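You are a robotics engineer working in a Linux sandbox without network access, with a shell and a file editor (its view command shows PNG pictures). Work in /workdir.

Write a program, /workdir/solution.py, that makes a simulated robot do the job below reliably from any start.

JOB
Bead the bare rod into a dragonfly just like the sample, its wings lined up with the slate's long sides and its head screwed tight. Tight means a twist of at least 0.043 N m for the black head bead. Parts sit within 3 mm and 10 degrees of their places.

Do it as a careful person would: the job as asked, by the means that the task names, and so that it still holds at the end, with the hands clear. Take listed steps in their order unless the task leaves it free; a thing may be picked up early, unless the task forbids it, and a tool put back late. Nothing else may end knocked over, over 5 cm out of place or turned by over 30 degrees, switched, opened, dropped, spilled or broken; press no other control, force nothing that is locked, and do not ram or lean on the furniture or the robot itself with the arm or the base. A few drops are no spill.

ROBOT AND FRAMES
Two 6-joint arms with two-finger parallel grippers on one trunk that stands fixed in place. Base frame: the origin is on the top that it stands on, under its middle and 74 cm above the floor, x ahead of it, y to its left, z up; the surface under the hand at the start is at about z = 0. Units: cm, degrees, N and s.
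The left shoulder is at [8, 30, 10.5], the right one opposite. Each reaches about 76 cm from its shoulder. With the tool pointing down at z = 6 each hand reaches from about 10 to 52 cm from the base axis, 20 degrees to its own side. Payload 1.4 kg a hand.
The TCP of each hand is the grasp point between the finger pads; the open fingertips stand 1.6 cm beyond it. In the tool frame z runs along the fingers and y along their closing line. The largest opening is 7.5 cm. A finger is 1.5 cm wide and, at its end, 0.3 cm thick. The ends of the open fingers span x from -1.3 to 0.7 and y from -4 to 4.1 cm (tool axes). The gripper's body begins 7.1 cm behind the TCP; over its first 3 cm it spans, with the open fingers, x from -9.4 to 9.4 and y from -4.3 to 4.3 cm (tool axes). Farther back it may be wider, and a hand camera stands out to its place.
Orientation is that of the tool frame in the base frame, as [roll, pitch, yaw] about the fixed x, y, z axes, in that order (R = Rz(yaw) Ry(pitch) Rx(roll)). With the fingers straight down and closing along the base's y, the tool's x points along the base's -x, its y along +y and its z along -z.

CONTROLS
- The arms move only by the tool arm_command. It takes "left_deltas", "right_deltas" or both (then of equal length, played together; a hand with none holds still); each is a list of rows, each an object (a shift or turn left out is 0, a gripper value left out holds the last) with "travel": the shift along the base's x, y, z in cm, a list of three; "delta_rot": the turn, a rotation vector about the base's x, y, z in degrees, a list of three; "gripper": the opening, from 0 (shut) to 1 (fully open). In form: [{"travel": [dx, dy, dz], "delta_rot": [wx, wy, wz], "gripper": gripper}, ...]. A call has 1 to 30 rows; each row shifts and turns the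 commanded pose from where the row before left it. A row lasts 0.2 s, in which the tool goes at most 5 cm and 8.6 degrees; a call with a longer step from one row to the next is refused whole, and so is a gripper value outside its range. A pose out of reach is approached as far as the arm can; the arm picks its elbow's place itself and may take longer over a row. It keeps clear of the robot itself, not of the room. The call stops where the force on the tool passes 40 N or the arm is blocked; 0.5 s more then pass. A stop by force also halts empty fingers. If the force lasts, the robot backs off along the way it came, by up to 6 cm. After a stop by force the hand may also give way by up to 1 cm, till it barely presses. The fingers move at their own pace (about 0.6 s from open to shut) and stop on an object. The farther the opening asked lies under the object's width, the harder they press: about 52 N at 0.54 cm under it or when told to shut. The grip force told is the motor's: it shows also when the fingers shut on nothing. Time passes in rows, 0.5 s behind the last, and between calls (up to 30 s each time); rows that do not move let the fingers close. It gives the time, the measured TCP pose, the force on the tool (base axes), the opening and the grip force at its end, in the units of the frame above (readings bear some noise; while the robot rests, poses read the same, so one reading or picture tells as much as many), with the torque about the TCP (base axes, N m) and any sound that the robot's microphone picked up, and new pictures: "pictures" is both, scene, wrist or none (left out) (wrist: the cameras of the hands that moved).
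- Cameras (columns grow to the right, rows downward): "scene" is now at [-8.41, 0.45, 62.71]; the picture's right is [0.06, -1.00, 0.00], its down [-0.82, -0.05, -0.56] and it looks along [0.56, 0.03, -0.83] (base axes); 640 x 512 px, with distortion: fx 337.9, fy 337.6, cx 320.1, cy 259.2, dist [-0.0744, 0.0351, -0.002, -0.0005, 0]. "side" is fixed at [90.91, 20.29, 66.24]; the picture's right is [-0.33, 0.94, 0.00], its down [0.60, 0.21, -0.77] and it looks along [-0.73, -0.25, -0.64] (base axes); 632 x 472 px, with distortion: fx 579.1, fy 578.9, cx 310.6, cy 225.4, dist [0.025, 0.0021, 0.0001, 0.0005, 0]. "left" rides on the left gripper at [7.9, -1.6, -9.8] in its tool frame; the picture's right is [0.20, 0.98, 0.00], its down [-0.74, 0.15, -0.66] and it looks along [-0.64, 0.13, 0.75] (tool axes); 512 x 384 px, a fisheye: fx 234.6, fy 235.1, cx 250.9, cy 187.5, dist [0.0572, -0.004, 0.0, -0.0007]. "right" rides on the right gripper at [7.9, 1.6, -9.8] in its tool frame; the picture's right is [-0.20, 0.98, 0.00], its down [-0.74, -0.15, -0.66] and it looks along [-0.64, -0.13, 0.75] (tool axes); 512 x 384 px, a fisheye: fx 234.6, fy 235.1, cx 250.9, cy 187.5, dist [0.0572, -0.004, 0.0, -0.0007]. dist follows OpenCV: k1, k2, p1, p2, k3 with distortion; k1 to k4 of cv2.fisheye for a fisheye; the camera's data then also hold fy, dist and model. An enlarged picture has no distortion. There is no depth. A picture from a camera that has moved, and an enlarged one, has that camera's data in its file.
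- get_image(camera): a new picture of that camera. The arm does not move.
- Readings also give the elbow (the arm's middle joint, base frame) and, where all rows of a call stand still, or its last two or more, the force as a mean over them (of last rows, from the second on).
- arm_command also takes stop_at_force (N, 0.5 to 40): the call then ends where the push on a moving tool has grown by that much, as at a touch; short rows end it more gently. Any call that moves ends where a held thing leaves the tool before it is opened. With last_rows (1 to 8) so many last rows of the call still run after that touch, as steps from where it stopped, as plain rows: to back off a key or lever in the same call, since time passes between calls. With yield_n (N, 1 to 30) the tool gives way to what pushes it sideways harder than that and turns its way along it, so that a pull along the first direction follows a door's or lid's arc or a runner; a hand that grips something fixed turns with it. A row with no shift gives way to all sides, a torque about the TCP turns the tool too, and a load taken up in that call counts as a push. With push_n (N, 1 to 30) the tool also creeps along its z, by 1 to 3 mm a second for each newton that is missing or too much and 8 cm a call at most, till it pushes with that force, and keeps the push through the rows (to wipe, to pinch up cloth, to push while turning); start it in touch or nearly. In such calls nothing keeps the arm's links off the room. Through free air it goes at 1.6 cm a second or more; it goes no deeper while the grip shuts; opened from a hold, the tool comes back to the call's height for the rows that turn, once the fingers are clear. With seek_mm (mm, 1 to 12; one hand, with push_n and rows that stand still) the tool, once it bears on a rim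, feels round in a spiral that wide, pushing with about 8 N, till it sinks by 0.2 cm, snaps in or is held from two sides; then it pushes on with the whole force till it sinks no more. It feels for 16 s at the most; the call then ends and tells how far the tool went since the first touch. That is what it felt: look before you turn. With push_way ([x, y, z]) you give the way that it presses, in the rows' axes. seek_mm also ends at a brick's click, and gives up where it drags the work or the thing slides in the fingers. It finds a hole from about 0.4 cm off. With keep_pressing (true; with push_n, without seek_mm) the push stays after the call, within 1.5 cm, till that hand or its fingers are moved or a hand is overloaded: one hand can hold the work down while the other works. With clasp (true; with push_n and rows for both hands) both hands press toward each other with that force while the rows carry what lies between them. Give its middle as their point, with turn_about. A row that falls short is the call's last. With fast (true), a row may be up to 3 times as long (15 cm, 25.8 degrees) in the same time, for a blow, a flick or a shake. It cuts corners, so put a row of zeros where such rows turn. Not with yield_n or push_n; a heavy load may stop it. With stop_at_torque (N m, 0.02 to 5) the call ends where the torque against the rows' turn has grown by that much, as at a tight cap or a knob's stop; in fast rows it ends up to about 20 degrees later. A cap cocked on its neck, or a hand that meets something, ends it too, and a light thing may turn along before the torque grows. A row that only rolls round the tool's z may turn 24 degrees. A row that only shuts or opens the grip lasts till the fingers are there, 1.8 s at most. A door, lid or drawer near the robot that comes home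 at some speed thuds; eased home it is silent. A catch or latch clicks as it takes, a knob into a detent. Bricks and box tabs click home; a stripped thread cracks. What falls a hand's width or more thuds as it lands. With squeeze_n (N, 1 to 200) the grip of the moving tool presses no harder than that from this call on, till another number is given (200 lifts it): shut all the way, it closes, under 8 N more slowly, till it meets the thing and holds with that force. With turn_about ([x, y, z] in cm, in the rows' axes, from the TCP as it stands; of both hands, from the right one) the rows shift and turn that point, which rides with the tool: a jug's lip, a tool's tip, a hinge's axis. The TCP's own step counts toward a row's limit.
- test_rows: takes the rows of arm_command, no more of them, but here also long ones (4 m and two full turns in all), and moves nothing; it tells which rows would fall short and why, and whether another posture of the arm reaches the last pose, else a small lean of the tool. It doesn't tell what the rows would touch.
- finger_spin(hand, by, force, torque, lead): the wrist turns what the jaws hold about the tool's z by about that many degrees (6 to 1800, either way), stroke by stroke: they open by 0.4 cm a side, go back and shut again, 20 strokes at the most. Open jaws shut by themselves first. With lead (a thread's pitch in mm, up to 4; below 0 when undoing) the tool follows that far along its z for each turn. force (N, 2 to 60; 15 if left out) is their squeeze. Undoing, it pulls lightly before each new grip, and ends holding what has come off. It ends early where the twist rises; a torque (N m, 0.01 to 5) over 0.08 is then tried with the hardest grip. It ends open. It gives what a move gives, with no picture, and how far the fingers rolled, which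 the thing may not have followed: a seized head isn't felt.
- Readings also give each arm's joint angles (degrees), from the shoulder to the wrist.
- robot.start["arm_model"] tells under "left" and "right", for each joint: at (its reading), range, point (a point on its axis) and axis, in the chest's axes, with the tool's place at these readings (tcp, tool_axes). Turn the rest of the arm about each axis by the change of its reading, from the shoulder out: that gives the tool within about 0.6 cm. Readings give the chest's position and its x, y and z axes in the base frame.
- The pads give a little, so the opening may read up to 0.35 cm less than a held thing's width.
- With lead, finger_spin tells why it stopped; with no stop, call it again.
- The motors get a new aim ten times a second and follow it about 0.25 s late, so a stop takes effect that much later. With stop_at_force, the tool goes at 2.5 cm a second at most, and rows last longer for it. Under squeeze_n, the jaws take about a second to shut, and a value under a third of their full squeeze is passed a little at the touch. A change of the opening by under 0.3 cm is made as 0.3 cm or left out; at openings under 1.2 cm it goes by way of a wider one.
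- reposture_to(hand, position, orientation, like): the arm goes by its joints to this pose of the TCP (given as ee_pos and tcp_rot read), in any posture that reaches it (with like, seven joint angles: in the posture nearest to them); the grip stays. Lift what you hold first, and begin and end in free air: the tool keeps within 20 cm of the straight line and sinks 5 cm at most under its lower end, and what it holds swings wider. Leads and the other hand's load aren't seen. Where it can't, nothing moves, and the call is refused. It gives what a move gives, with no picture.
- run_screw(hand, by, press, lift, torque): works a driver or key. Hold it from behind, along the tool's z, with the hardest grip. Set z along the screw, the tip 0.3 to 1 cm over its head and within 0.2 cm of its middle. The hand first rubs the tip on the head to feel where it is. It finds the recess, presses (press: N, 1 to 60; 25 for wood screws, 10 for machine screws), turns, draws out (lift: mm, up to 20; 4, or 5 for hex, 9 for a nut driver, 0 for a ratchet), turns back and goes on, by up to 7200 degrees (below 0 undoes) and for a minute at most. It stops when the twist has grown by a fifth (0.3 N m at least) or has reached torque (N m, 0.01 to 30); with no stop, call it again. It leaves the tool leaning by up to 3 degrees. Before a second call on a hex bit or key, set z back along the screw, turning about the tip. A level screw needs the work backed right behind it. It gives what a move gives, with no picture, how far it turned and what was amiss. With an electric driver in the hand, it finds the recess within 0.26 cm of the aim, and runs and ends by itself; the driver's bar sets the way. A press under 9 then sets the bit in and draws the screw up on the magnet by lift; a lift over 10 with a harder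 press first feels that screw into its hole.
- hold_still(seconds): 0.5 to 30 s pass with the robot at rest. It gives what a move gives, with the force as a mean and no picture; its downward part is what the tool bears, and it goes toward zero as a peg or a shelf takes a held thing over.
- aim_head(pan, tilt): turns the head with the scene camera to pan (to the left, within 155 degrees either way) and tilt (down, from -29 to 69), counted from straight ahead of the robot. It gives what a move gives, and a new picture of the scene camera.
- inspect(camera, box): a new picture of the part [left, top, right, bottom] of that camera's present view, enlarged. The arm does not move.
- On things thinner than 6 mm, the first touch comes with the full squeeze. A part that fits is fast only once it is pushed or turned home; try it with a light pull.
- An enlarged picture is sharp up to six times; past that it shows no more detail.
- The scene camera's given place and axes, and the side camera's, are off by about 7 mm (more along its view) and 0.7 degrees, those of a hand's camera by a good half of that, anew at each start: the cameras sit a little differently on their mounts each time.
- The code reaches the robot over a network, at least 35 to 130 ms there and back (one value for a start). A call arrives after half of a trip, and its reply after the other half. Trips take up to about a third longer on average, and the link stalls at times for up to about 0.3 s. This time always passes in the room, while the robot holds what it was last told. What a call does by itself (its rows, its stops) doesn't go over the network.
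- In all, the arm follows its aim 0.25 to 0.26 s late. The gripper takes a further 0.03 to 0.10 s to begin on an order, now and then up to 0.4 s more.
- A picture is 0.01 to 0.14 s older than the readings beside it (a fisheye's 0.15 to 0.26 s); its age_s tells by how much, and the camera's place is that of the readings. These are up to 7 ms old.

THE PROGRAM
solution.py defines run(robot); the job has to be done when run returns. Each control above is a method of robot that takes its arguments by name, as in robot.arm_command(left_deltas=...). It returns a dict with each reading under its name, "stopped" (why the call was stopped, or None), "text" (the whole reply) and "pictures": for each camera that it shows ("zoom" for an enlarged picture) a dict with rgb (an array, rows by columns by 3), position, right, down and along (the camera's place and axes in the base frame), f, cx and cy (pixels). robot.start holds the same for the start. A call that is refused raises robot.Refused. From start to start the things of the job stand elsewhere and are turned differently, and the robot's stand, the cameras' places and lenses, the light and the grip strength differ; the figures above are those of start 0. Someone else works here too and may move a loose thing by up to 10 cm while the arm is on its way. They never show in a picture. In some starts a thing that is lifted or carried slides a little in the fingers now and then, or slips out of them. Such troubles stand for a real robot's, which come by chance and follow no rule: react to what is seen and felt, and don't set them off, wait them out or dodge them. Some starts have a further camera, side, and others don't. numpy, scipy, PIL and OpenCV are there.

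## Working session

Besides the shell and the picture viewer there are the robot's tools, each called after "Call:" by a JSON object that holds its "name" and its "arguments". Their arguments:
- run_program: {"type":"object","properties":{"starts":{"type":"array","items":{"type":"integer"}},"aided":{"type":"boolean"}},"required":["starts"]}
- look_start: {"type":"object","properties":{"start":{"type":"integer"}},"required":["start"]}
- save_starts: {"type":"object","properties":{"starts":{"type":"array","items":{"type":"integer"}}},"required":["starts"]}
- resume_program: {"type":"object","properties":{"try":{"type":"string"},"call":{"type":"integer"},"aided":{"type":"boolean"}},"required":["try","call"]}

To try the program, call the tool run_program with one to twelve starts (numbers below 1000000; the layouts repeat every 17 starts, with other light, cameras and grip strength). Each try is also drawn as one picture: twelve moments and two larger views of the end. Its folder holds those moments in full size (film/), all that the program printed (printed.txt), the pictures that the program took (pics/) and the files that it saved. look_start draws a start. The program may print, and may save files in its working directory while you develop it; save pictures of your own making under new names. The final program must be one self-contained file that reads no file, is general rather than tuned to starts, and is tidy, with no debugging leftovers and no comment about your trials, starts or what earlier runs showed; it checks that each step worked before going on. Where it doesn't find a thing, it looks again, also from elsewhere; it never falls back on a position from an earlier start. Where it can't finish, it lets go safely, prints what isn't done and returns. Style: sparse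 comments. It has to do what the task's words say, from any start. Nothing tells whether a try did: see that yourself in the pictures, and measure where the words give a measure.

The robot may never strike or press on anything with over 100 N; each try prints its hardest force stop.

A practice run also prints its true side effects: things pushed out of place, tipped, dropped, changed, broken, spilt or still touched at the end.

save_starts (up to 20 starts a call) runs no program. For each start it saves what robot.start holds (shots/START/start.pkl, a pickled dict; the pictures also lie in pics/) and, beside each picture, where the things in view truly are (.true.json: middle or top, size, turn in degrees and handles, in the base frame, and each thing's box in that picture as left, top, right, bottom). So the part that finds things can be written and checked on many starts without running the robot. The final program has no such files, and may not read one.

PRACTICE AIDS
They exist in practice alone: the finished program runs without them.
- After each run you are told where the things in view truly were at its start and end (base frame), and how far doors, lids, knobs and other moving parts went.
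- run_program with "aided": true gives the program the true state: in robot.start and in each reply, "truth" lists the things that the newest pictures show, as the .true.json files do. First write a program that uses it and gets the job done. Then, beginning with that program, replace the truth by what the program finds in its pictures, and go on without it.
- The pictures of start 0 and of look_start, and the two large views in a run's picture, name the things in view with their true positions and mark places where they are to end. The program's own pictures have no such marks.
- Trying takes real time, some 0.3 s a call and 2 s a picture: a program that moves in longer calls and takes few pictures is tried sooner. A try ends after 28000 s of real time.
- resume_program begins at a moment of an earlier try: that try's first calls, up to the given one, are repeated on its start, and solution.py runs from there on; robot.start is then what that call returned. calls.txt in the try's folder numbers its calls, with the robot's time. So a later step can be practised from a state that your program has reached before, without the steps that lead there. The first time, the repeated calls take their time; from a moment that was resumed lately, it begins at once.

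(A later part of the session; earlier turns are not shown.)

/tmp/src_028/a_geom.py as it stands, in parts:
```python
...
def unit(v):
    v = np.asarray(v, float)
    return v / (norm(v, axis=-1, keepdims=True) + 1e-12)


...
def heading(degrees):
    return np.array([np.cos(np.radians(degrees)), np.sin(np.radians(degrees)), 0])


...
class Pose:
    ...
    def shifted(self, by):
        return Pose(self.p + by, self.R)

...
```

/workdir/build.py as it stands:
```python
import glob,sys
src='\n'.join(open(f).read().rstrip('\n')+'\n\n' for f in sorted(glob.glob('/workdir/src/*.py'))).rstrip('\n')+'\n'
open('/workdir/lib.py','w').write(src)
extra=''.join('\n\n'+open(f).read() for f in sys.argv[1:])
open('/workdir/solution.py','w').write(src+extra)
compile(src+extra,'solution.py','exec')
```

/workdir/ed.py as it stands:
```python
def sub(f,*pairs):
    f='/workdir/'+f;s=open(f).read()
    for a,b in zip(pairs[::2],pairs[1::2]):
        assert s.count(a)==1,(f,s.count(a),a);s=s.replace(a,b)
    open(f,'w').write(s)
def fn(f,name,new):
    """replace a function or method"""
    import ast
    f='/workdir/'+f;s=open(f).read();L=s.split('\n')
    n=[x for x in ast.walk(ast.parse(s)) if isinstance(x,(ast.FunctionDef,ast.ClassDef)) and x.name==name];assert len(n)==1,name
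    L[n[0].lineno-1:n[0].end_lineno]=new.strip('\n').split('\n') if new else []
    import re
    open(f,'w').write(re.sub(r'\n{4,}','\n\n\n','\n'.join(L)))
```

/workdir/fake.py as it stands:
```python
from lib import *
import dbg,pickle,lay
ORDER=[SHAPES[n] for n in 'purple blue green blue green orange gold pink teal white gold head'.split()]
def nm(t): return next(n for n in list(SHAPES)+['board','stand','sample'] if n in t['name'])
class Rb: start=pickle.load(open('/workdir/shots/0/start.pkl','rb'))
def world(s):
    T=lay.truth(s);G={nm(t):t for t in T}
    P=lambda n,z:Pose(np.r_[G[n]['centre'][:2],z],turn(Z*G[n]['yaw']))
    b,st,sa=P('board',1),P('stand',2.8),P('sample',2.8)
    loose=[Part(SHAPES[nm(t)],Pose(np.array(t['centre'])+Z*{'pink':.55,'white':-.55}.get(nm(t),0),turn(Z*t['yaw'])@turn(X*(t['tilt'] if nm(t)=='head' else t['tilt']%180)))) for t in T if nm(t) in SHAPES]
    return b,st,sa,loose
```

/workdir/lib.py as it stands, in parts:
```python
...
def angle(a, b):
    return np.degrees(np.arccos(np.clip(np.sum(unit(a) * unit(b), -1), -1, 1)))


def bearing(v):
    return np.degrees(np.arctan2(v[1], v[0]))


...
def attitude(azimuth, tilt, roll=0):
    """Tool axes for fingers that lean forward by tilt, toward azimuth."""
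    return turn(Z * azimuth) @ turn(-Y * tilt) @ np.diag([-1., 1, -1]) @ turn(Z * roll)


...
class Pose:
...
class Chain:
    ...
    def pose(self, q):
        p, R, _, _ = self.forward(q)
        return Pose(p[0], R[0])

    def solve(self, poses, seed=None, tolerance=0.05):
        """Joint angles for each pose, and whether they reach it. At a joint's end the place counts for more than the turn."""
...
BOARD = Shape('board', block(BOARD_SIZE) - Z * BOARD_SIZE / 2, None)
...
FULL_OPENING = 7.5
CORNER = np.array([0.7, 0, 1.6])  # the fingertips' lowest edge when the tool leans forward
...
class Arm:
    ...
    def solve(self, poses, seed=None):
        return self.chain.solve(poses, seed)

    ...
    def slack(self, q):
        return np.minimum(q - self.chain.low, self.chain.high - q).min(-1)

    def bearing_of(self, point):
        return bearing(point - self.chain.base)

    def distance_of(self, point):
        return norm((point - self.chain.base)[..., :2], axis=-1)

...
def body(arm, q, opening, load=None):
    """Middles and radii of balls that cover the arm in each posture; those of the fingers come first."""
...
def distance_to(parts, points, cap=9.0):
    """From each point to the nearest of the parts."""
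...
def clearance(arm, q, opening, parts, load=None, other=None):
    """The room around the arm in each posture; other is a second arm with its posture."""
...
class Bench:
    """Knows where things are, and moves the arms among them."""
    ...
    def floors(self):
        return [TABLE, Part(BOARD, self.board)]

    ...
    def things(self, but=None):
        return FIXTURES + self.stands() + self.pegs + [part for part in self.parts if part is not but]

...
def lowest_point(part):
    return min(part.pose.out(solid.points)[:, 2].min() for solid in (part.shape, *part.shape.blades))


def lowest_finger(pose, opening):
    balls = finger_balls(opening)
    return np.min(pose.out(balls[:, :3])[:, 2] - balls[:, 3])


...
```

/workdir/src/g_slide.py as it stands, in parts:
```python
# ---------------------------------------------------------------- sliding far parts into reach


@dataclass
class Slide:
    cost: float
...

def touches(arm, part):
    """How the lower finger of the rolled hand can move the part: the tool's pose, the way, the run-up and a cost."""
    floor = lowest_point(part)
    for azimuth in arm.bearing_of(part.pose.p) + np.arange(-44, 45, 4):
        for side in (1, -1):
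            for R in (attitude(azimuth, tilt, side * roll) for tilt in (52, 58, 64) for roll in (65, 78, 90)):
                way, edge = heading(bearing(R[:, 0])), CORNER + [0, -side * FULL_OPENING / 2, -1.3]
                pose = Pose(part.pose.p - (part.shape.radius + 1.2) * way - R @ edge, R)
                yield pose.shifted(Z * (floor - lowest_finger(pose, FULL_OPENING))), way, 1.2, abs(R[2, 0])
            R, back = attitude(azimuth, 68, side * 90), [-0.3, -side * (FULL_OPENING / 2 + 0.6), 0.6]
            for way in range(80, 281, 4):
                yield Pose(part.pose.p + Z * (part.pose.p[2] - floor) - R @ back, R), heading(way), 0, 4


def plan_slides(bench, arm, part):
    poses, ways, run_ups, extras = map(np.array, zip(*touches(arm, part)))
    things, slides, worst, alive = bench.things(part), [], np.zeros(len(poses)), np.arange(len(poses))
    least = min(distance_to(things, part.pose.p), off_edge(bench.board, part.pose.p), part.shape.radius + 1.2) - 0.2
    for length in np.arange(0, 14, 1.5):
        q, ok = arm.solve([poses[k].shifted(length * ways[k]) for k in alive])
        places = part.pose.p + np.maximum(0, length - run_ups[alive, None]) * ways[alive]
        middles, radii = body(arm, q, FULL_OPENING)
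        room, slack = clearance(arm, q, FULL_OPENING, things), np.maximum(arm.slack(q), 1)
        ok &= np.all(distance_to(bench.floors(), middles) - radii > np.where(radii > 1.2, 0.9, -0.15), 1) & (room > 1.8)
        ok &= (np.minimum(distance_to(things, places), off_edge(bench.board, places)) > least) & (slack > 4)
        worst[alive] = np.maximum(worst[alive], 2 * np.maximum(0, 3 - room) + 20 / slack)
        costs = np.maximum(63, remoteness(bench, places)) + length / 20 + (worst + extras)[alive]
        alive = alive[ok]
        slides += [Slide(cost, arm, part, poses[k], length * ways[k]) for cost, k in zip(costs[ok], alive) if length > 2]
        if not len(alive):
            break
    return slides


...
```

```bash
cd /workdir && cat sim.py && grep -n "scale_at" -A6 src/b_vision.py | head -30
```

```text
"""kinematic smoke test: python sim.py layouts..."""
import lib,sys,time,traceback
from fake import *
class V:
    def __init__(s,pose):s.pose=pose
class Robot:
    class Refused(Exception):pass
    def __init__(s,n):
        s.start=Rb.start;s.board,s.stand,s.sample,s.loose=world(n);s.A={k:Arm(Rb,k) for k in('left','right')};s.t=0;s.on=[];s.hits={};s.picks=0
        for a in s.A.values():a.cmd=a.told;a.held=None;a.g=7.5
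    def arm_command(s,**k):
        name='left' if 'left_deltas' in k else 'right';a=s.A[name];rows=k[name+'_deltas'];assert 0<len(rows)<=30;s.t+=.2*len(rows)+.6;P=[]
        for r in rows:
            assert norm(r['travel'])<=5 and norm(r['delta_rot'])<=8.6,r
            a.cmd=Pose(a.cmd.p+r['travel'],turn(r['delta_rot'])@a.cmd.R);P.append(a.cmd);a.g=r.get('gripper',a.g/7.5)*7.5
        q,ok=a.chain.solve(P,a.aim);a.aim=q[-1];Q=[]
        for x in q:a.q=np.clip(a.q,x-STICTION*.95,x+STICTION*.95);Q.append(a.q)
        t=a.chain.pose(a.q)
        if a.held:a.held.pose=t@a.rel
        fixed=FIXTURES+stacked(s.sample,ORDER)+[Part(SLATE,s.sample),TABLE,Part(BOARD,s.board)]+[p for p in s.loose if norm(p.pose.p-t.out(GRIP_POINT))>1 and p is not a.held]
        c=clearance(a,np.array(Q),a.width,fixed).min()
        if c<-.15:s.hits[round(s.t)]=(round(float(c),1),min(fixed,key=lambda p:clearance(a,np.array(Q),a.width,[p]).min()).shape.name)
        if a.g<.1 and not a.held:
            c=[p for p in s.loose+s.on if norm(p.pose.p-t.out(GRIP_POINT))<1]
            a.width=2*c[-1].shape.radius if c else 0
            if c and c[-1] in s.loose:a.held=c[-1];a.rel=t.inverse()@c[-1].pose;a.rel.p[1]=0;s.picks+=1
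        elif a.g>.1:
            a.width=a.g;p,a.held=a.held,None
            if p and p.pose.p[2]>10:
                s.loose.remove(p);s.on.append(p);p.pose=Pose(stacked(s.stand,[x.shape for x in s.on])[-1].pose.p,turn(Z*(bearing(p.pose.R[:,0])+12)))
            elif p:
                ax=p.pose.R[:,2];e=min((Z,-Z,unit(ax*[1,1,0])),key=lambda e:angle(e,ax));p.pose=p.pose.turned(turn_between(ax,e),p.pose.p)
                p.pose=p.pose.shifted(Z*(floor_under(s.board,p.pose.p)-lowest_point(p)))
            if a.g<.6:
                for p in s.on:p.pose.R=s.stand.R
        return {name+'_ee_pos':t.p,name+'_tcp_rot':Rotation.from_matrix(t.R).as_euler('xyz',degrees=True),name+'_joint angles':np.insert(a.q,2,0),name+'_width':a.width,name+'_wrist_force':0*Z,name+'_wrist_torque':0*Z,'stopped':None,'text':'' if ok.all() or norm(a.chain.forward(q)[0]-[p.p for p in P],axis=1).max()<2 else 'out of reach'}
def locate(view,shape,guess,*a):
    if shape.name=='rod':return Pose(W.stand.p+Z*ROD_LENGTH,np.eye(3)),.4
    if shape is SLATE:return guess,.1
    p=min((p for p in W.loose+W.on if p.shape.name==shape.name),key=lambda p:norm(p.pose.p-guess.p),default=None)
    return (Pose(p.pose.p,p.pose.R*([1,-1,-1] if p.pose.R[:,2]@guess.R[:,2]<0 and p.shape is not HEAD else 1)),.9) if p and norm(p.pose.p-guess.p)<3 else (guess,0)
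def survey(b):
    b.park_both();b.board,b.stand,b.sample=W.board,W.stand,W.sample;b.readings=[(ORDER,1)];b.parts=[Part(p.shape,p.pose) for p in W.loose]
lib.locate=lib.identify=locate;lib.read_stack=lambda *a:(ORDER,1);lib.wing_direction=lambda v,s,h,*a:locate(v,s,h)
Arm.calibrate=Arm.learn=lambda *a,**k:True;Arm.look=lambda a,*k:V(a.tool@a.mount);Bench.survey=survey;Bench.look_at_stand=lambda b:b.park_both()
lib.touch_down=lambda a,d:a.sink(.6)
_mg=lib.measure_gap
def mg(b,a):
    o=b.other(a);t=b.tip(a);W.__dict__.setdefault('ang',{})[b.done]=f"{a.name[0]}{angle((t-(a.tool@a.mount).p)*[1,1,0],(t-(o.tool@o.mount).p)*[1,1,0]):.0f}";return _mg(b,a)
lib.measure_gap=mg
if __name__=='__main__':
  for n in map(int,sys.argv[1:]):
    W=Robot(n);t0=time.time()
    try:lib.run(W)
    except Exception:traceback.print_exc(limit=-3)
    print('layout',n,'on',len(W.on),'picks',W.picks,f'sim {W.t:.0f} cpu {time.time()-t0:.0f}',list(W.hits.items())[:6],*W.ang.values(),flush=True)
105:        half = reach * self.scale_at(point)
106-        low = np.clip(self.pixels(point) - half, 0, self.size - 8).astype(int)
107-        cx, cy = self.centre - low
108-        rgb = self.rgb[low[1]:low[1] + int(2 * half), low[0]:low[0] + int(2 * half)]
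109-        return View({'rgb': rgb * 255, 'f': self.f[0], 'cx': cx, 'cy': cy}, self.pose)
110-
111:    def scale_at(self, point):
112-        return self.f[0] / max(5, self.pose.into(point)[2])
113-
114-    def likeness(self, shape):
115-        """How well each pixel fits the shape's colour, from 0 to 1."""
116-        if shape.colour not in self.likenesses:
117-            hue, saturation, value = self.hsv.transpose(2, 0, 1)
--
183:        return np.min(beyond, 0) < 0.08 * view.scale_at(pose.p)
184-
185-    return hidden
186-
187-
188-def strength(gradient):
189-    return gradient / (gradient + 1.5)
--
194:    shrink = min(1, 22 / view.scale_at(guess.p) * (2 if shape.name == 'rod' else 1))
195-    lab, colour = (cv2.resize(a, None, fx=shrink, fy=shrink, interpolation=cv2.INTER_AREA)
196-                   for a in (view.lab, view.likeness(shape)))
197-    lab = cv2.GaussianBlur(lab, (0, 0), 0.7)
198-    gx, gy = cv2.Sobel(lab, -1, 1, 0) / 8, cv2.Sobel(lab, -1, 0, 1) / 8
199-    slopes = [norm(gx * float(np.cos(a)) + gy * float(np.sin(a)), axis=2) for a in np.arange(8) * np.pi / 8]
200-    edges = [strength(np.maximum(slopes[k] - slopes[k - 4], 0)) for k in range(8)]
201:    half = int(reach * view.scale_at(guess.p) * shrink) + 2
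```

```bash
cd /workdir && sed -i 's/^lib.touch_down=/lib.refine=lambda v,s,st,*a:(st,0.0);lib.locate_pale_hub=lambda v,s,g,h:locate(v,s,g)\nlib.touch_down=/' sim.py && (time OMP_NUM_THREADS=1 timeout 500 python sim.py 0 3 13 15) 2>&1 | tail -20
```

```text
The dragonfly is finished.
layout 0 on 12 picks 12 sim 569 cpu 23 [] l70 r68 l68 l67 r68 l67 r68 l63 r68 r62 l67 r58
The dragonfly is finished.
layout 3 on 12 picks 12 sim 566 cpu 28 [] l70 r68 r67 l67 r68 l67 l68 r62 r68 r62 l68 r58
The dragonfly is finished.
layout 13 on 12 picks 13 sim 615 cpu 26 [] r68 r68 r69 r68 l68 l68 r68 l62 r68 l63 l68 r58
The dragonfly is finished.
layout 15 on 12 picks 14 sim 650 cpu 31 [] l67 r68 r68 l68 r68 l68 l67 l62 l68 r62 l68 r58

real	1m48.765s
user	1m48.423s
sys	0m0.344s
```

```bash
cd /workdir && cat t46.py; cat fake.py | head -40; cat src/e_room.py | sed -n 1,70p; cat > t50.py <<'E'
from fake import *
for n in (2,6,16):
    board,stand,sample,loose=world(n)
    A=[Arm(Rb,k) for k in('left','right')]
    print(n,'board',board.p.round(1),round(bearing(board.R[:,0])),'stand',stand.p.round(1),'sample',sample.p.round(1),A[0].chain.base,A[0].chain.low,A[0].chain.high)
    for p in loose:
        r=[round(float(a.distance_of(p.pose.p)),1) for a in A]
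        if min(r)>58:print('  ',p.shape.name,p.pose.p.round(1),r,round(angle(p.pose.R[:,2],Z)),p.shape.radius,p.shape.height)
E
python t50.py
```

```text
from fake import *
import glob,sys
B=Bench(Rb);np.set_printoptions(linewidth=200,suppress=True,precision=1)
for s in sys.argv[1:]:
    f=max(glob.glob(f'runs/029_start{s}/dbg/raw*.pkl'),key=lambda f:len(open(f,'rb').read()))
    j,ff,c,p,R,_=pickle.load(open(f,'rb'));view=View({'rgb':cv2.imdecode(j,1)[...,::-1],'f':ff[0],'cx':c[0],'cy':c[1]},Pose(p,R))
    B.board=find_board(view);B.stand,B.sample=find_slates(view,B.board);B.order=ORDER
    B.parts=find_parts(view,B.board,B.stands(),SHAPES.values());B.pegs=find_pegs(view,B.board,B.parts)
    p=[p for p in B.parts if p.shape in ORDER and is_far(B,p)]
    print(s,[(x.shape.name,x.pose.p,round(x.score,2)) for x in p],[(x.shape.name,x.pose.p) for x in B.pegs if x.pose.p[0]>55])
    for x in p:
      c=choose_slide(B,x);print(c and (c.cost,c.arm.name,c.shift))
from lib import *
import dbg,pickle,lay
ORDER=[SHAPES[n] for n in 'purple blue green blue green orange gold pink teal white gold head'.split()]
def nm(t): return next(n for n in list(SHAPES)+['board','stand','sample'] if n in t['name'])
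class Rb: start=pickle.load(open('/workdir/shots/0/start.pkl','rb'))
def world(s):
    T=lay.truth(s);G={nm(t):t for t in T}
    P=lambda n,z:Pose(np.r_[G[n]['centre'][:2],z],turn(Z*G[n]['yaw']))
    b,st,sa=P('board',1),P('stand',2.8),P('sample',2.8)
    loose=[Part(SHAPES[nm(t)],Pose(np.array(t['centre'])+Z*{'pink':.55,'white':-.55}.get(nm(t),0),turn(Z*t['yaw'])@turn(X*(t['tilt'] if nm(t)=='head' else t['tilt']%180)))) for t in T if nm(t) in SHAPES]
    return b,st,sa,loose
# ---------------------------------------------------------------- keeping clear of things

FINGER_BALLS = np.array([(x, 0, z, r) for z, r in ((1.45, 0.16), (0.95, 0.24), (0.3, 0.35), (-0.7, 0.52), (-2.1, 0.78), (-4, 1.1))
                         for x in np.linspace(0.7 - r, 1.18 * z - 2.4 + 1.5 * r, 3)])
HAND_BALLS = np.array([(x, y, -7.5, 2.2) for x in (-1.3, -4.4, -7.5) for y in (-2.2, 0, 2.2)]
                      + [(-4.4, 0, z, 3.2) for z in (-11.5, -14.5, -17.5, -20.5)]
                      + [(-8, 0, -16.6, 2.6), (1, 0, -12.5, 1), (3.5, 0, -12, 1), (6, 0, -11.5, 1)])
LINK_RADIUS, SHOULDER_RADIUS = 3.8, 4.5
ARM_GAP = 1.8  # the room that the robot itself wants between its arms
TABLE = Part(Shape('table', block([300, 300, 20]), None), Pose(-10 * Z, np.eye(3)))
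FIXTURES = [*(Part(Shape('trunk', lathe([(r, 0), (r, top)]), None), Pose(0 * Z, np.eye(3))) for r, top in ((5.5, 9), (3.6, 75))),
            *(Part(Shape('wall', block([20, 300, 200]), None), Pose((room + 10) * heading(way), turn(Z * way)))
              for way, room in ((90, 45.3), (-90, 45.3), (180, 25)))]


def finger_balls(opening):
    return np.vstack([FINGER_BALLS + np.outer(side * (opening / 2 + FINGER_BALLS[:, 3]), [0, 1, 0, 0]) for side in (1, -1)])


def body(arm, q, opening, load=None):
    """Middles and radii of balls that cover the arm in each posture; those of the fingers come first."""
    balls = [finger_balls(opening), HAND_BALLS, [(8.9, -1.8 * arm.side, -11, 1.7)]]
    if load:
        spots = [0 * Z] + [blade.points.mean(0) * k for blade in load.shape.blades for k in (0.5, 1, 1.55)]
        balls.append(np.c_[load.pose.out(spots), np.full(len(spots), 1.1)])
    balls = np.vstack(balls)
    p, R, joints, axes = arm.chain.forward(q)
    shoulder, elbow, wrist = joints.transpose(1, 0, 2)[1:4]
    crook = elbow + 0.15 * (wrist - elbow) + 0.2 * np.cross(wrist - elbow, axes[:, 2])
    links = np.concatenate([np.linspace(shoulder, elbow, 7, axis=1)[:, 1:-1], np.linspace(crook, wrist, 6, axis=1),
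                            np.linspace(elbow - 5.2 * axes[:, 2], elbow + 5.2 * axes[:, 2], 3, axis=1)], 1)
    middles = np.concatenate([p[:, None] + balls[:, :3] @ R.transpose(0, 2, 1), links], 1)
    return middles, np.r_[balls[:, 3], np.full(links.shape[1], LINK_RADIUS)]


def distance_to(parts, points, cap=9.0):
    """From each point to the nearest of the parts."""
    flat = np.reshape(points, (-1, 3))
    nearest = np.full(len(flat), cap)
    for part in parts:
        for solid in (part.shape, *part.shape.blades):
            low, high = solid.points.min(0), solid.points.max(0)
            rounding = solid.radius if solid is part.shape and len(solid.points) > 8 else 0
            corners = part.pose.out(block(high - low) + (high + low) / 2)
            near = np.flatnonzero(flat[:, 2] < corners[:, 2].max() + cap)
            near = near[np.abs(flat[near, 1] - corners[:, 1].mean()) < np.ptp(corners[:, 1]) / 2 + cap]
            x, y, z = (np.abs(part.pose.into(flat[near]) - (high + low) / 2) - (high - low) / 2).T
            aside = outside(x + rounding, y + rounding) - rounding
            nearest[near] = np.minimum(nearest[near], outside(aside, z))
    return nearest.reshape(np.shape(points)[:-1])


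def outside(a, b):
    return np.hypot(np.maximum(a, 0), np.maximum(b, 0)) + np.minimum(np.maximum(a, b), 0)


def off_edge(board, points):
    return np.abs(outside(*past_edges(board, points).T))


def clearance(arm, q, opening, parts, load=None, other=None):
    """The room around the arm in each posture; other is a second arm with its posture."""
    middles, radii = body(arm, q, opening, load)
    to_shoulder = norm(middles - arm.chain.forward(q)[2][:, 1:2], axis=2) - SHOULDER_RADIUS
    room = (np.minimum(distance_to(parts, middles), np.where(radii < LINK_RADIUS, to_shoulder, 99)) - radii).min(1)
    if other:
        theirs, their_radii = body(*other, other[0].width)
        gaps = cdist(middles.reshape(-1, 3), theirs[0]) - their_radii - ARM_GAP
        room = np.minimum(room, (gaps.min(1).reshape(len(room), -1) - radii).min(1))
    return room
2 board [37.5  6.5  1. ] 0 stand [37.5  5.5  2.8] sample [54.  15.5  2.8] [ 5.99 30.    6.41] [-145.  -85.   22.  -85.    5. -115.] [170. 115. 172.  85. 175. 115.]
   gold [71.3  4.5  0.5] [70.1, 73.9] 0 0.9 1.0
6 board [42.5  6.5  1. ] 0 stand [42.5  5.5  2.8] sample [59.  15.5  2.8] [ 5.99 30.    6.41] [-145.  -85.   22.  -85.    5. -115.] [170. 115. 172.  85. 175. 115.]
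   gold [ 63.  -10.8   0.5] [70.1, 60.2] 0 0.9 1.0
   head [74.9  2.5  1. ] [74.2, 76.2] 0 1.1 2.02
16 board [40.   7.1  1. ] -3 stand [39.9  6.1  2.8] sample [56.9 15.3  2.8] [ 5.99 30.    6.41] [-145.  -85.   22.  -85.    5. -115.] [170. 115. 172.  85. 175. 115.]
   gold [69.1 -1.7  1.5] [70.6, 69.2] 0 0.9 1.0
   head [60.3 -8.   2. ] [66.3, 58.6] 0 1.1 2.02
```

```bash
cd /workdir && cat > t51.py <<'E'
from fake import *
np.set_printoptions(linewidth=200,suppress=True,precision=1)
for n,name in ((2,'gold'),(6,'head')):
    B=Bench(Rb);B.board,B.stand,B.sample,B.parts=world(n);B.order=ORDER
    p=max((p for p in B.parts if p.shape.name==name),key=lambda p:p.pose.p[0])
    top=p.pose.p+Z*p.shape.height/2
    for arm in B.arms:
      for zc in (0.6,1.3):
        for tilt in (50,54,58,62,66,70,74,78):
            opts=[(sw,side*roll) for sw in range(-40,41,2) for side in (1,-1) for roll in (50,60,70,80,90,100)]
            P=[]
            for sw,roll in opts:
                R=attitude(arm.bearing_of(top)+sw,tilt,roll);P.append(Pose(top-R@[0,-np.sign(roll)*(3.75+(.6 if zc<1 else .35)),zc],R))
            q,ok=arm.solve(P);room=clearance(arm,q,7.5,B.things(p));m,r=body(arm,q,7.5);fl=(distance_to(B.floors(),m)-r)[:,r>1.2].min(1)
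            ok&=(fl>.6)&(arm.slack(q)>3)
            if ok.any():
                k=np.where(ok,room,-9).argmax();print(n,arm.name,'z',zc,'tilt',tilt,ok.sum(),opts[k],'room',room[k].round(1),'floor',fl[k].round(1),q[k])
E
python t51.py
```

```text
2 left z 0.6 tilt 54 52 (2, 100) room 2.4 floor 3.2 [ 26.7  75.   26.5  24.7  96.  -95.6]
2 left z 0.6 tilt 58 192 (8, 100) room 3.2 floor 2.8 [ 28.   72.5  34.3  16.1 102.4 -92.1]
2 left z 0.6 tilt 62 281 (12, 90) room 3.3 floor 3.5 [ 28.2  71.3  38.   10.  106.6 -80.9]
2 left z 0.6 tilt 66 339 (38, -60) room 3.2 floor 3.4 [ 28.   75.1  28.4  18.5 130.   81.9]
2 left z 0.6 tilt 70 348 (36, -60) room 3.2 floor 2.9 [ 28.2  68.8  44.6   3.  129.8  77.6]
2 left z 0.6 tilt 74 326 (34, -60) room 3.2 floor 2.4 [ 28.3  66.   54.1  -9.3 129.1  73.5]
2 left z 0.6 tilt 78 246 (34, -70) room 3.0 floor 1.9 [ 28.1  64.   63.2 -21.5 129.7  80.2]
2 left z 1.3 tilt 50 14 (-6, 100) room 2.0 floor 3.9 [  25.1   73.4   26.4   30.2   88.3 -101.4]
2 left z 1.3 tilt 54 90 (6, 100) room 3.2 floor 3.4 [ 27.5  73.4  29.1  24.1  99.9 -92.7]
2 left z 1.3 tilt 58 256 (8, 100) room 3.5 floor 2.9 [ 28.1  68.7  41.5  12.7 102.5 -92. ]
2 left z 1.3 tilt 62 314 (8, 100) room 3.5 floor 2.4 [ 28.4  65.4  51.2   2.2 103.2 -92.8]
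2 left z 1.3 tilt 66 357 (40, -70) room 3.6 floor 3.4 [ 28.3  68.9  41.2  13.  131.9  93.6]
2 left z 1.3 tilt 70 358 (38, -70) room 3.4 floor 2.9 [ 28.5  65.2  52.5  -0.3 131.8  89. ]
2 left z 1.3 tilt 74 335 (32, -60) room 3.2 floor 2.3 [ 28.3  63.2  59.9 -12.9 127.2  72.6]
2 left z 1.3 tilt 78 249 (30, -60) room 3.0 floor 1.5 [ 28.2  62.3  66.1 -23.5 125.9  68.9]
2 right z 0.6 tilt 62 12 (-12, 100) room 4.5 floor 2.3 [ 25.8  78.2  25.9  14.2  98.8 104.7]
2 right z 0.6 tilt 66 68 (-6, 100) room 5.2 floor 1.8 [ 24.4  74.5  36.8   2.7  92.3 101. ]
2 right z 0.6 tilt 70 189 (-6, 100) room 5.2 floor 1.3 [ 24.4  71.8  45.7  -7.5  92.4 100.9]
2 right z 0.6 tilt 74 223 (-2, 90) room 5.2 floor 2.1 [ 24.1  71.8  47.6 -13.4  88.3  89.5]
2 right z 0.6 tilt 78 198 (6, 90) room 5.2 floor 1.6 [ 21.9  74.2  46.4 -18.3  78.4  87.5]
2 right z 1.3 tilt 62 38 (-4, 100) room 5.2 floor 2.4 [ 23.9  76.3  29.6  12.   90.1 100. ]
2 right z 1.3 tilt 66 134 (-6, 100) room 5.2 floor 1.9 [ 24.5  71.   43.8  -0.8  92.4 101.1]
2 right z 1.3 tilt 70 242 (-6, 100) room 5.2 floor 1.3 [ 24.5  69.1  51.2 -10.3  92.5 100.9]
2 right z 1.3 tilt 74 249 (-4, 90) room 5.2 floor 2.1 [ 24.6  68.7  53.9 -16.6  90.7  90.2]
2 right z 1.3 tilt 78 209 (8, 90) room 5.2 floor 1.5 [ 21.3  72.7  49.7 -20.   75.8  86.9]
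6 left z 0.6 tilt 66 42 (-6, 100) room 2.7 floor 2.8 [  25.2   75.9   31.8    6.4   87.7 -101. ]
6 left z 0.6 tilt 70 140 (0, 80) room 2.7 floor 3.8 [ 25.2  76.7  30.3   3.1  93.2 -78.8]
6 left z 0.6 tilt 74 226 (26, -80) room 2.7 floor 3.3 [ 25.1  72.7  41.1  -5.6 118.1  88.8]
6 left z 0.6 tilt 78 273 (-8, 100) room 2.8 floor 1.3 [  24.5   69.9   54.9  -22.7   84.9 -101.1]
6 left z 1.3 tilt 62 16 (-8, 100) room 2.4 floor 3.4 [  24.7   76.3   27.4   14.4   85.5 -102.4]
6 left z 1.3 tilt 66 86 (30, -90) room 2.7 floor 4.1 [ 25.2  75.8  28.9  13.3 120.2 105. ]
6 left z 1.3 tilt 70 216 (-6, 100) room 2.7 floor 2.4 [  25.1   69.2   48.6   -7.8   87.5 -100.9]
6 left z 1.3 tilt 74 259 (-4, 90) room 2.8 floor 3.1 [ 25.   68.7  51.5 -14.2  89.3 -90.2]
6 left z 1.3 tilt 78 296 (-4, 90) room 2.8 floor 2.5 [ 25.   68.3  56.4 -22.7  89.2 -90.2]
6 right z 0.6 tilt 74 44 (-14, 100) room 5.2 floor 1.8 [ 24.1  77.9  34.6  -6.1 102.4 103.6]
6 right z 0.6 tilt 78 125 (-10, 90) room 5.2 floor 2.6 [ 23.7  77.4  37.6 -12.8  98.3  91.8]
6 right z 1.3 tilt 70 28 (-14, 100) room 5.2 floor 2.4 [ 24.2  76.9  33.1   0.6 102.2 104.5]
6 right z 1.3 tilt 74 108 (-10, 90) room 5.2 floor 3.1 [23.8 75.7 37.3 -6.9 98.2 92.4]
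6 right z 1.3 tilt 78 193 (-10, 90) room 5.2 floor 2.5 [ 23.9  74.1  44.4 -16.4  98.4  91.8]
```

```bash
cd /workdir && cat > e1.py <<'E'
from ed import *
fn('src/g_slide.py','touches','''def touches(arm, part):
    """How the edge or the back of the rolled hand's lower finger can push the part: the tool's pose, the way and a cost."""
    for swing, side, tilt in product(range(-44, 45, 4), (1, -1), (52, 58, 64, 70)):
        edge = CORNER + [0, -side * FULL_OPENING / 2, -1.3]
        for face, overhang, rolls in ((X, 0, (65, 78, 90)), (unit([0, -3 * side, 1]), 1.2, (35, 45, 55))):
            for roll in rolls:
                R = attitude(arm.bearing_of(part.pose.p) + swing, tilt, side * roll)
                way = heading(bearing(R @ face))
                pose = Pose(part.pose.p - (part.shape.radius + overhang + RUN_UP) * way - R @ edge, R)
                yield pose.shifted(Z * (lowest_point(part) - lowest_finger(pose, FULL_OPENING))), way, abs(R[2] @ face)
''')
sub('src/g_slide.py','poses, ways, run_ups, extras =','poses, ways, extras =','np.maximum(0, length - run_ups[alive, None])','max(0, length - RUN_UP)','''into reach

''','''into reach

RUN_UP = 1.2

''')
E
PYTHONPATH=. python e1.py; head -20 src/a_geom.py; cat t41.py
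```

```text
"""Threads beads and wings on the bare rod as on the sample, and screws the head on."""
from copy import copy
from dataclasses import dataclass

import cv2
import numpy as np
from scipy.optimize import least_squares
from scipy.sparse.csgraph import dijkstra
from scipy.spatial.distance import cdist
from scipy.spatial.transform import Rotation

# ---------------------------------------------------------------- geometry (cm, degrees)

X, Y, Z = np.eye(3)
norm = np.linalg.norm


def unit(v):
    v = np.asarray(v, float)
    return v / (norm(v, axis=-1, keepdims=True) + 1e-12)
from fake import *
import time
B=Bench(Rb)
for s in (2,6,16):
    B.board,B.stand,B.sample,B.parts=world(s);B.order=ORDER
    p=max((p for p in B.parts if p.shape in ORDER),key=lambda p:min(a.distance_of(p.pose.p) for a in B.arms))
    for k in range(4):
        g=choose_grasp(B,p);t0=time.time()
        print(s,B.done,p.pose.p.round(1),'rem',remoteness(B,p.pose.p).round(1),'grasp',g and (round(g.cost,1),g.arm.name,round(90-angle(g.pose.R[:,1],Z))))
        if g and g.cost<6:break
        c=choose_slide(B,p)
        if not c:print('   none');break
        d=c.shift;q,ok=c.arm.solve([c.pose,c.pose.shifted(d)])
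        print('   ',round(c.cost,1),c.arm.name,d,q[0].round(),q[-1].round(),clearance(c.arm,q,7.5,B.things(p)).round(1),f'{time.time()-t0:.0f}s')
        p.pose=p.pose.shifted(d*.6)
```

```bash
cd /workdir && sed -i 's/^from dataclasses import dataclass/from dataclasses import dataclass\nfrom itertools import product/' src/a_geom.py && python build.py && sed -i 's/p.pose.shifted(d\*.6)/p.pose.shifted(d-1.2*unit(d))/; s/c.arm.name,d,q/c.arm.name,d.round(1),"tilt",round(angle(c.pose.R[:,2],-Z)),"xz",c.pose.R[2,0].round(2),q/' t41.py && python t41.py
```

```text
2 0 [71.3  4.5  0.5] rem 73.8 grasp (np.float64(27.9), 'left', -24)
   none
6 0 [74.9  2.5  1. ] rem 76.2 grasp None
   none
16 0 [69.1 -1.7  1.5] rem 69.2 grasp (np.float64(14.2), 'right', -8)
    66.0 right [-7.7  9.2  0. ] tilt 64 xz -0.0 [14. 74. 33. 11. 66. 78.] [25. 58. 65. -7. 76. 83.] [4.4 2.3] 1s
16 0 [62.1  6.6  1.5] rem 63.3 grasp (np.float64(0.3), 'left', 0)
```

```bash
cd /workdir && cat > t52.py <<'E'
from fake import *
np.set_printoptions(linewidth=200,suppress=True,precision=1)
B=Bench(Rb);B.board,B.stand,B.sample,B.parts=world(2);B.order=ORDER
p=max((p for p in B.parts if p.shape.name=='gold'),key=lambda p:p.pose.p[0])
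print([(x.shape.name,x.pose.p) for x in B.parts if x.pose.p[0]>55],BOARD.points.max(0))
for arm in B.arms:
  for tilt in (52,58,64,70,76):
    for roll in (35,45,55,65,78,90,-45,-55,-65,-78,-90):
        sws=np.arange(-44,45,2);P=[];side=np.sign(roll)
        edge = CORNER + [0, -side * FULL_OPENING / 2, -1.0]
        for sw in sws:
            R=attitude(arm.bearing_of(p.pose.p)+sw,tilt,roll);face=unit([0,-3*side,1]) if side>0 else X
            way=heading(bearing(R@face));pose=Pose(p.pose.p-(3.2 if side>0 else 2.1)*way-R@edge,R);P.append(pose.shifted(Z*(0-lowest_finger(pose,7.5))))
        q,ok=arm.solve(P);room=clearance(arm,q,7.5,B.things(p));m,r=body(arm,q,7.5);d=distance_to(B.floors(),m)-r;fl=d[:,r>1.2].min(1);ff=d[:,r<=1.2].min(1)
        ok&=(arm.slack(q)>3)
        if ok.any():
            k=np.where(ok,np.minimum(room,2)+np.minimum(ff,0)*3+np.minimum(fl,1),-99).argmax();print(arm.name,tilt,roll,sws[ok].min(),sws[ok].max(),'best',sws[k],'way',round(bearing(P[k].R@face)),'room',room[k].round(1),'floor',fl[k].round(1),ff[k].round(1),q[k])
E
python t52.py
```

```text
[('purple', array([56.3,  7.4,  1.8])), ('gold', array([71.3,  4.5,  0.5]))] [31.  14.5  0. ]
left 52 -78 20 30 best 30 way -89 room -0.4 floor 4.1 -0.0 [ 21.1  73.5  25.6  32.9 113.   97.4]
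left 52 -90 6 32 best 32 way -79 room -0.9 floor 3.8 -0.0 [ 21.2  66.   41.9  24.6 114.6 110.9]
left 58 35 2 26 best 12 way -101 room -1.1 floor -0.7 -0.0 [ 20.4  71.4  32.1  19.   99.4 -29.1]
left 58 -55 10 24 best 24 way -108 room -0.0 floor 3.8 -0.0 [ 22.   74.4  26.2  24.  110.7  68.7]
left 58 -65 2 38 best 38 way -87 room 1.2 floor 3.7 -0.0 [ 24.1  73.8  26.8  28.9 123.7  89.6]
left 58 -78 -2 44 best 44 way -74 room 2.0 floor 3.4 -0.1 [ 25.   69.2  36.8  26.9 128.9 108.2]
left 58 -90 -6 34 best 34 way -77 room -0.2 floor 3.2 -0.3 [ 22.4  61.3  55.4  10.7 119.2 110.4]
left 64 35 -18 42 best 38 way -70 room 0.2 floor -2.1 -0.0 [ 26.6  70.   37.6  16.2 128.  -12.6]
left 64 45 -20 36 best 12 way -100 room -0.7 floor -1.1 -0.0 [ 21.8  64.6  50.2   1.7 101.2 -39.5]
left 64 55 -22 32 best 14 way -103 room 0.1 floor 0.2 -0.0 [ 23.2  66.6  46.7   3.7 104.3 -47.9]
left 64 65 -26 26 best 16 way -108 room 0.8 floor 1.5 -0.0 [ 24.6  69.5  41.6   6.3 107.3 -56.3]
left 64 78 -30 18 best 18 way -125 room 1.5 floor 2.7 -0.2 [ 26.2  78.4  25.1  14.4 110.4 -67.5]
left 64 90 -38 0 best 0 way 159 room 1.5 floor 2.4 -0.4 [ 26.2  78.1  28.2   9.8  94.4 -87.8]
left 64 -45 -12 36 best 36 way -99 room 1.7 floor 1.2 -0.0 [ 25.9  75.2  27.6  19.9 125.7  65.6]
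left 64 -55 -12 42 best 42 way -86 room 2.2 floor 2.8 -0.2 [ 26.4  73.4  30.9  21.3 131.2  80.2]
left 64 -65 -12 44 best 42 way -81 room 2.2 floor 3.0 -0.3 [ 26.   67.7  43.1  14.6 130.8  89.9]
left 64 -78 -14 44 best 44 way -73 room 2.2 floor 2.7 -0.5 [ 26.1  64.2  51.4  10.9 132.5 104.5]
left 64 -90 -14 38 best -14 way -125 room 0.2 floor 2.4 -0.0 [11.3 76.1 31.6 10.4 68.5 78.9]
left 70 35 -28 44 best 38 way -65 room 0.7 floor -2.6 -0.3 [ 27.7  65.   52.7  -0.7 131.1 -16.5]
left 70 45 -30 44 best -30 way -136 room -0.8 floor -1.4 -0.0 [ 12.5  75.8  31.6   7.6  53.9 -60.4]
left 70 55 -34 42 best -34 way -142 room -1.0 floor -0.2 -0.0 [ 12.7  77.   29.3  10.   50.4 -72.5]
left 70 65 -38 38 best -38 way -149 room -1.0 floor 1.2 -0.0 [ 12.7  78.2  27.4  12.3  46.9 -84.9]
left 70 78 -42 34 best 16 way -101 room 1.4 floor 2.0 -0.8 [ 26.3  65.6  56.3 -10.6 109.6 -70.5]
left 70 90 -44 12 best 12 way 171 room 2.7 floor 1.6 -0.7 [ 28.4  81.4  26.4   3.3 107.9 -83.2]
left 70 -45 -24 44 best 34 way -96 room 1.9 floor -0.0 -0.3 [ 26.3  66.9  49.5  -1.3 126.3  60.5]
left 70 -55 -22 44 best 38 way -87 room 2.1 floor 1.6 -0.5 [ 26.5  65.4  52.6  -1.4 130.1  72.8]
left 70 -65 -22 44 best 40 way -80 room 2.1 floor 2.2 -0.7 [ 26.5  63.5  57.1  -3.2 131.8  84. ]
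left 70 -78 -20 44 best -20 way -135 room 0.4 floor 2.0 -0.0 [10.8 77.6 31.7  3.6 61.5 66.6]
left 70 -90 -20 44 best -20 way -131 room 1.2 floor 1.6 -0.0 [ 9.9 78.6 31.6  2.9 60.6 78.2]
left 76 35 -34 44 best -34 way -133 room 1.0 floor -4.0 -0.0 [ 10.2  78.2  31.9  -0.7  46.5 -48.7]
left 76 45 -38 44 best -38 way -137 room 0.9 floor -2.8 -0.0 [ 10.3  79.7  28.6   2.5  42.9 -60.6]
left 76 55 -42 44 best -42 way -141 room 0.8 floor -1.5 -0.0 [ 10.3  80.9  26.1   5.5  39.2 -72.8]
left 76 65 -44 44 best -44 way -141 room 0.5 floor -0.0 -0.0 [ 10.4  77.7  33.2   2.5  37.5 -84. ]
left 76 78 -44 42 best -44 way -133 room -0.2 floor 1.5 -0.5 [ 10.6  71.2  47.6  -5.5  37.7 -96.8]
left 76 90 -44 36 best -2 way -23 room 2.0 floor 1.3 -1.0 [ 26.3  55.1  85.1 -36.2  92.9 -89.3]
left 76 -45 -32 44 best 32 way -93 room 2.0 floor -1.3 -0.7 [ 26.7  64.1  61.1 -17.8 126.1  55.5]
left 76 -55 -30 44 best -30 way -151 room -0.1 floor 0.4 -0.0 [10.8 81.  27.3 -0.1 50.9 43.3]
left 76 -65 -28 44 best -28 way -146 room 0.9 floor 1.5 -0.0 [10.2 81.4 27.3 -0.8 52.2 53.9]
left 76 -78 -26 44 best -26 way -140 room 1.6 floor 1.5 -0.0 [ 9.4 81.6 27.9 -2.  53.4 67.3]
left 76 -90 -24 44 best -24 way -135 room 2.2 floor 1.3 -0.0 [ 8.8 80.3 32.3 -5.4 54.7 79.8]
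right 64 -78 12 32 best 12 way -55 room 3.2 floor 2.7 -0.5 [ 31.1  78.4  25.5  12.3  82.2 -81.8]
right 64 -90 6 38 best 12 way -50 room 1.9 floor 2.4 -0.7 [ 31.9  73.5  37.5   5.3  82.9 -93.5]
right 70 35 -6 30 best 30 way -24 room 1.1 floor -1.6 -0.5 [23.7 78.2 27.1  8.5 58.1 21.9]
right 70 45 -8 24 best 2 way -54 room -0.0 floor -0.0 -0.4 [29.5 74.4 35.8 -0.2 89.7 44.9]
right 70 55 -10 18 best 16 way -43 room 0.7 floor 1.6 -0.5 [25.1 77.4 30.   3.6 72.5 48.4]
right 70 65 -14 14 best 6 way -56 room 2.0 floor 2.2 -0.7 [26.6 75.9 34.1  0.1 83.2 62.5]
right 70 78 -18 10 best -8 way -76 room 2.4 floor 2.0 -0.9 [28.8 76.4 34.7 -0.9 98.4 81.1]
right 70 -55 4 28 best 28 way -48 room 5.2 floor -0.4 -0.5 [ 25.2  79.2  25.8   8.   61.3 -66.5]
right 70 -65 0 36 best 30 way -41 room 4.8 floor 1.1 -0.7 [ 25.4  74.5  36.2   2.7  59.7 -77.3]
right 70 -78 -2 44 best 28 way -38 room 3.0 floor 2.0 -0.9 [ 26.7  70.   47.1  -4.4  62.7 -88.8]
right 70 -90 -4 44 best 42 way -20 room 3.4 floor 1.6 -1.0 [  23.3   71.2   45.2    1.5   47.  -109.9]
right 76 35 -18 40 best 32 way -17 room 2.1 floor -2.0 -0.9 [22.3 72.9 43.2 -8.7 53.8 24.5]
right 76 45 -20 36 best 36 way -14 room 2.3 floor -1.3 -0.8 [20.6 80.7 27.   1.2 48.4 32.2]
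right 76 55 -24 32 best 32 way -18 room 0.9 floor 0.4 -0.9 [20.7 80.7 28.  -0.8 52.2 43.9]
right 76 65 -28 30 best 30 way -18 room 1.3 floor 1.4 -1.0 [20.2 82.3 25.4 -0.2 53.7 54.4]
right 76 78 -36 28 best 0 way -39 room 2.6 floor 1.4 -1.0 [ 26.6  67.6  57.6 -21.2  88.8  77.7]
right 76 90 -44 26 best 10 way 38 room 5.2 floor 1.3 -1.0 [ 19.4  67.2  60.  -22.4  72.1  85.4]
right 76 -45 -12 34 best 18 way -58 room 5.2 floor -2.8 -0.8 [ 26.2  73.   43.8 -12.   71.  -49.9]
right 76 -55 -10 40 best 34 way -38 room 5.2 floor -1.5 -0.9 [ 23.1  75.4  38.7  -6.3  52.6 -66. ]
right 76 -65 -10 44 best 38 way -31 room 5.0 floor -0.0 -1.0 [ 22.7  73.9  42.1  -7.2  48.4 -77.8]
right 76 -78 -10 44 best 36 way -29 room 3.8 floor 1.4 -1.0 [ 23.9  69.7  52.1 -13.8  51.5 -89.5]
right 76 -90 -10 44 best 30 way -32 room 2.0 floor 1.3 -1.0 [ 26.2  67.   59.9 -20.5  59.4 -98.5]
```

```bash
cd /workdir && sed -i 's/(3.2 if side>0 else 2.1)/(1.8 if side>0 else 1.7)/; s/for tilt in (52,58,64,70,76)/for tilt in (55,58,61,64,67)/; s/for arm in B.arms:/for arm in B.arms[:1]:/; s/Z\*(0-lowest/Z*(0.2-lowest/; s/(35,45,55,65,78,90,-45,-55,-65,-78,-90)/(45,55,65,72,-45,-55,-65)/' t52.py && python t52.py
```

```text
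[('purple', array([56.3,  7.4,  1.8])), ('gold', array([71.3,  4.5,  0.5]))] [31.  14.5  0. ]
left 58 -55 8 22 best 22 way -110 room 0.0 floor 4.0 0.2 [ 22.   74.1  26.3  23.7 109.1  67.5]
left 58 -65 2 36 best 36 way -89 room 1.2 floor 3.9 0.2 [ 24.1  73.8  26.7  28.3 122.1  88.1]
left 61 45 -16 22 best 8 way -107 room 0.1 floor -0.2 0.2 [ 22.1  68.7  39.4  11.3  97.7 -40.7]
left 61 55 -20 18 best 10 way -112 room 0.7 floor 1.0 0.2 [ 23.6  70.6  35.9  13.1 100.7 -49. ]
left 61 65 -26 14 best 14 way -117 room 1.3 floor 2.3 0.2 [ 25.4  75.2  27.3  17.7 105.7 -56. ]
left 61 72 -28 12 best 12 way -128 room 1.4 floor 3.2 0.2 [ 25.7  76.2  26.2  17.6 104.3 -63.9]
left 61 -45 -4 26 best 26 way -111 room 0.7 floor 2.1 0.2 [ 24.   74.7  26.6  21.  114.8  59.8]
left 61 -55 -6 36 best 36 way -94 room 1.5 floor 3.6 0.2 [ 25.1  75.1  25.4  25.3 124.   77. ]
left 61 -65 -8 42 best 42 way -82 room 2.1 floor 3.5 0.0 [ 25.8  72.9  30.   26.  129.4  92. ]
left 64 45 -24 30 best 10 way -102 room -0.2 floor -0.9 0.2 [ 22.7  65.3  48.4   2.8 100.2 -40. ]
left 64 55 -28 26 best 10 way -107 room 0.6 floor 0.4 0.2 [ 23.7  66.4  46.6   3.6 101.1 -49.5]
left 64 65 -32 24 best 12 way -112 room 1.3 floor 1.7 0.2 [ 25.2  68.4  43.3   5.1 104.2 -57.9]
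left 64 72 -36 20 best 16 way -116 room 2.0 floor 2.6 0.1 [ 26.6  72.1  36.7   8.8 109.  -62.3]
left 64 -45 -14 34 best 34 way -101 room 1.8 floor 1.4 0.2 [ 25.9  74.   29.6  18.3 124.1  64.2]
left 64 -55 -14 42 best 38 way -90 room 2.0 floor 3.0 0.0 [ 26.   70.9  35.9  16.8 127.5  77. ]
left 64 -65 -14 44 best 40 way -83 room 2.1 floor 3.2 -0.1 [ 25.9  67.4  43.4  13.6 129.1  88.3]
left 67 45 -30 36 best 36 way -73 room -0.2 floor -1.5 -0.0 [ 28.4  75.2  29.4  15.6 128.9 -24.9]
left 67 55 -34 32 best 10 way -103 room 0.4 floor -0.3 -0.0 [ 23.9  63.8  54.2  -4.5 101.6 -50. ]
left 67 65 -38 30 best 10 way -108 room 1.1 floor 1.0 -0.0 [ 24.9  64.9  53.   -4.3 102.5 -59.6]
left 67 72 -40 28 best 12 way -111 room 1.7 floor 2.0 -0.2 [ 26.   66.4  50.7  -3.2 105.3 -65.3]
left 67 -45 -22 40 best 34 way -99 room 2.0 floor 0.8 0.1 [ 26.3  69.6  40.9   8.1 125.4  62.5]
left 67 -55 -20 44 best 42 way -85 room 2.7 floor 2.4 -0.2 [ 27.3  70.5  38.7  13.2 133.1  78.4]
left 67 -65 -18 44 best 44 way -78 room 2.8 floor 2.8 -0.3 [ 27.2  67.6  45.1  10.7 134.8  89.9]
```

```bash
cd /workdir && cat > e1.py <<'E'
from ed import *
fn('src/g_slide.py','touches','''def touches(arm, part):
    """How the edge or the back of the rolled hand's lower finger can push the part: the tool's pose, the way and a cost."""
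    for swing, side, tilt, roll in product(range(-44, 45, 2), (1, -1), (52, 58, 64), (45, 55, 65, 72, 85)):
        R = attitude(arm.bearing_of(part.pose.p) + swing, tilt, side * roll)
        edge = Pose(part.pose.p - R @ (CORNER + [0, -side * FULL_OPENING / 2, -1.1]), R)
        edge = edge.shifted(Z * (lowest_point(part) + 0.1 - lowest_finger(edge, FULL_OPENING)))
        for face in (R[:, 0], R @ unit([0, -3 * side, 1]))[:2 if roll < 80 else 1]:
            way = heading(bearing(face))
            yield edge.shifted(-(part.shape.radius + RUN_UP) * way), way, 3 * face[2] ** 2
''')
sub('src/g_slide.py','RUN_UP = 1.2','RUN_UP = 1.0','(room > 1.8)','(room > 1.5)')
E
PYTHONPATH=. python e1.py; python build.py; python t41.py
```

```text
2 0 [71.3  4.5  0.5] rem 73.8 grasp (np.float64(27.9), 'left', -24)
    78.8 left [0.8 2.9 0. ] tilt 58 xz -0.07 [ 29.  74.  30.  18. 100. -79.] [ 26.  70.  39.  14.  97. -80.] [2.9 1.8] 2s
2 0 [71.8  6.2  0.5] rem 74.9 grasp (np.float64(33.9), 'left', -32)
   none
6 0 [74.9  2.5  1. ] rem 76.2 grasp None
   none
16 0 [69.1 -1.7  1.5] rem 69.2 grasp (np.float64(14.2), 'right', -8)
    65.8 right [-7.8  7.1  0. ] tilt 64 xz -0.38 [17. 69. 40.  8. 73. 56.] [27. 54. 69. -7. 81. 61.] [4.2 3.4] 2s
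16 0 [62.2  4.6  1.5] rem 63.9 grasp (np.float64(0.3), 'left', 0)
```

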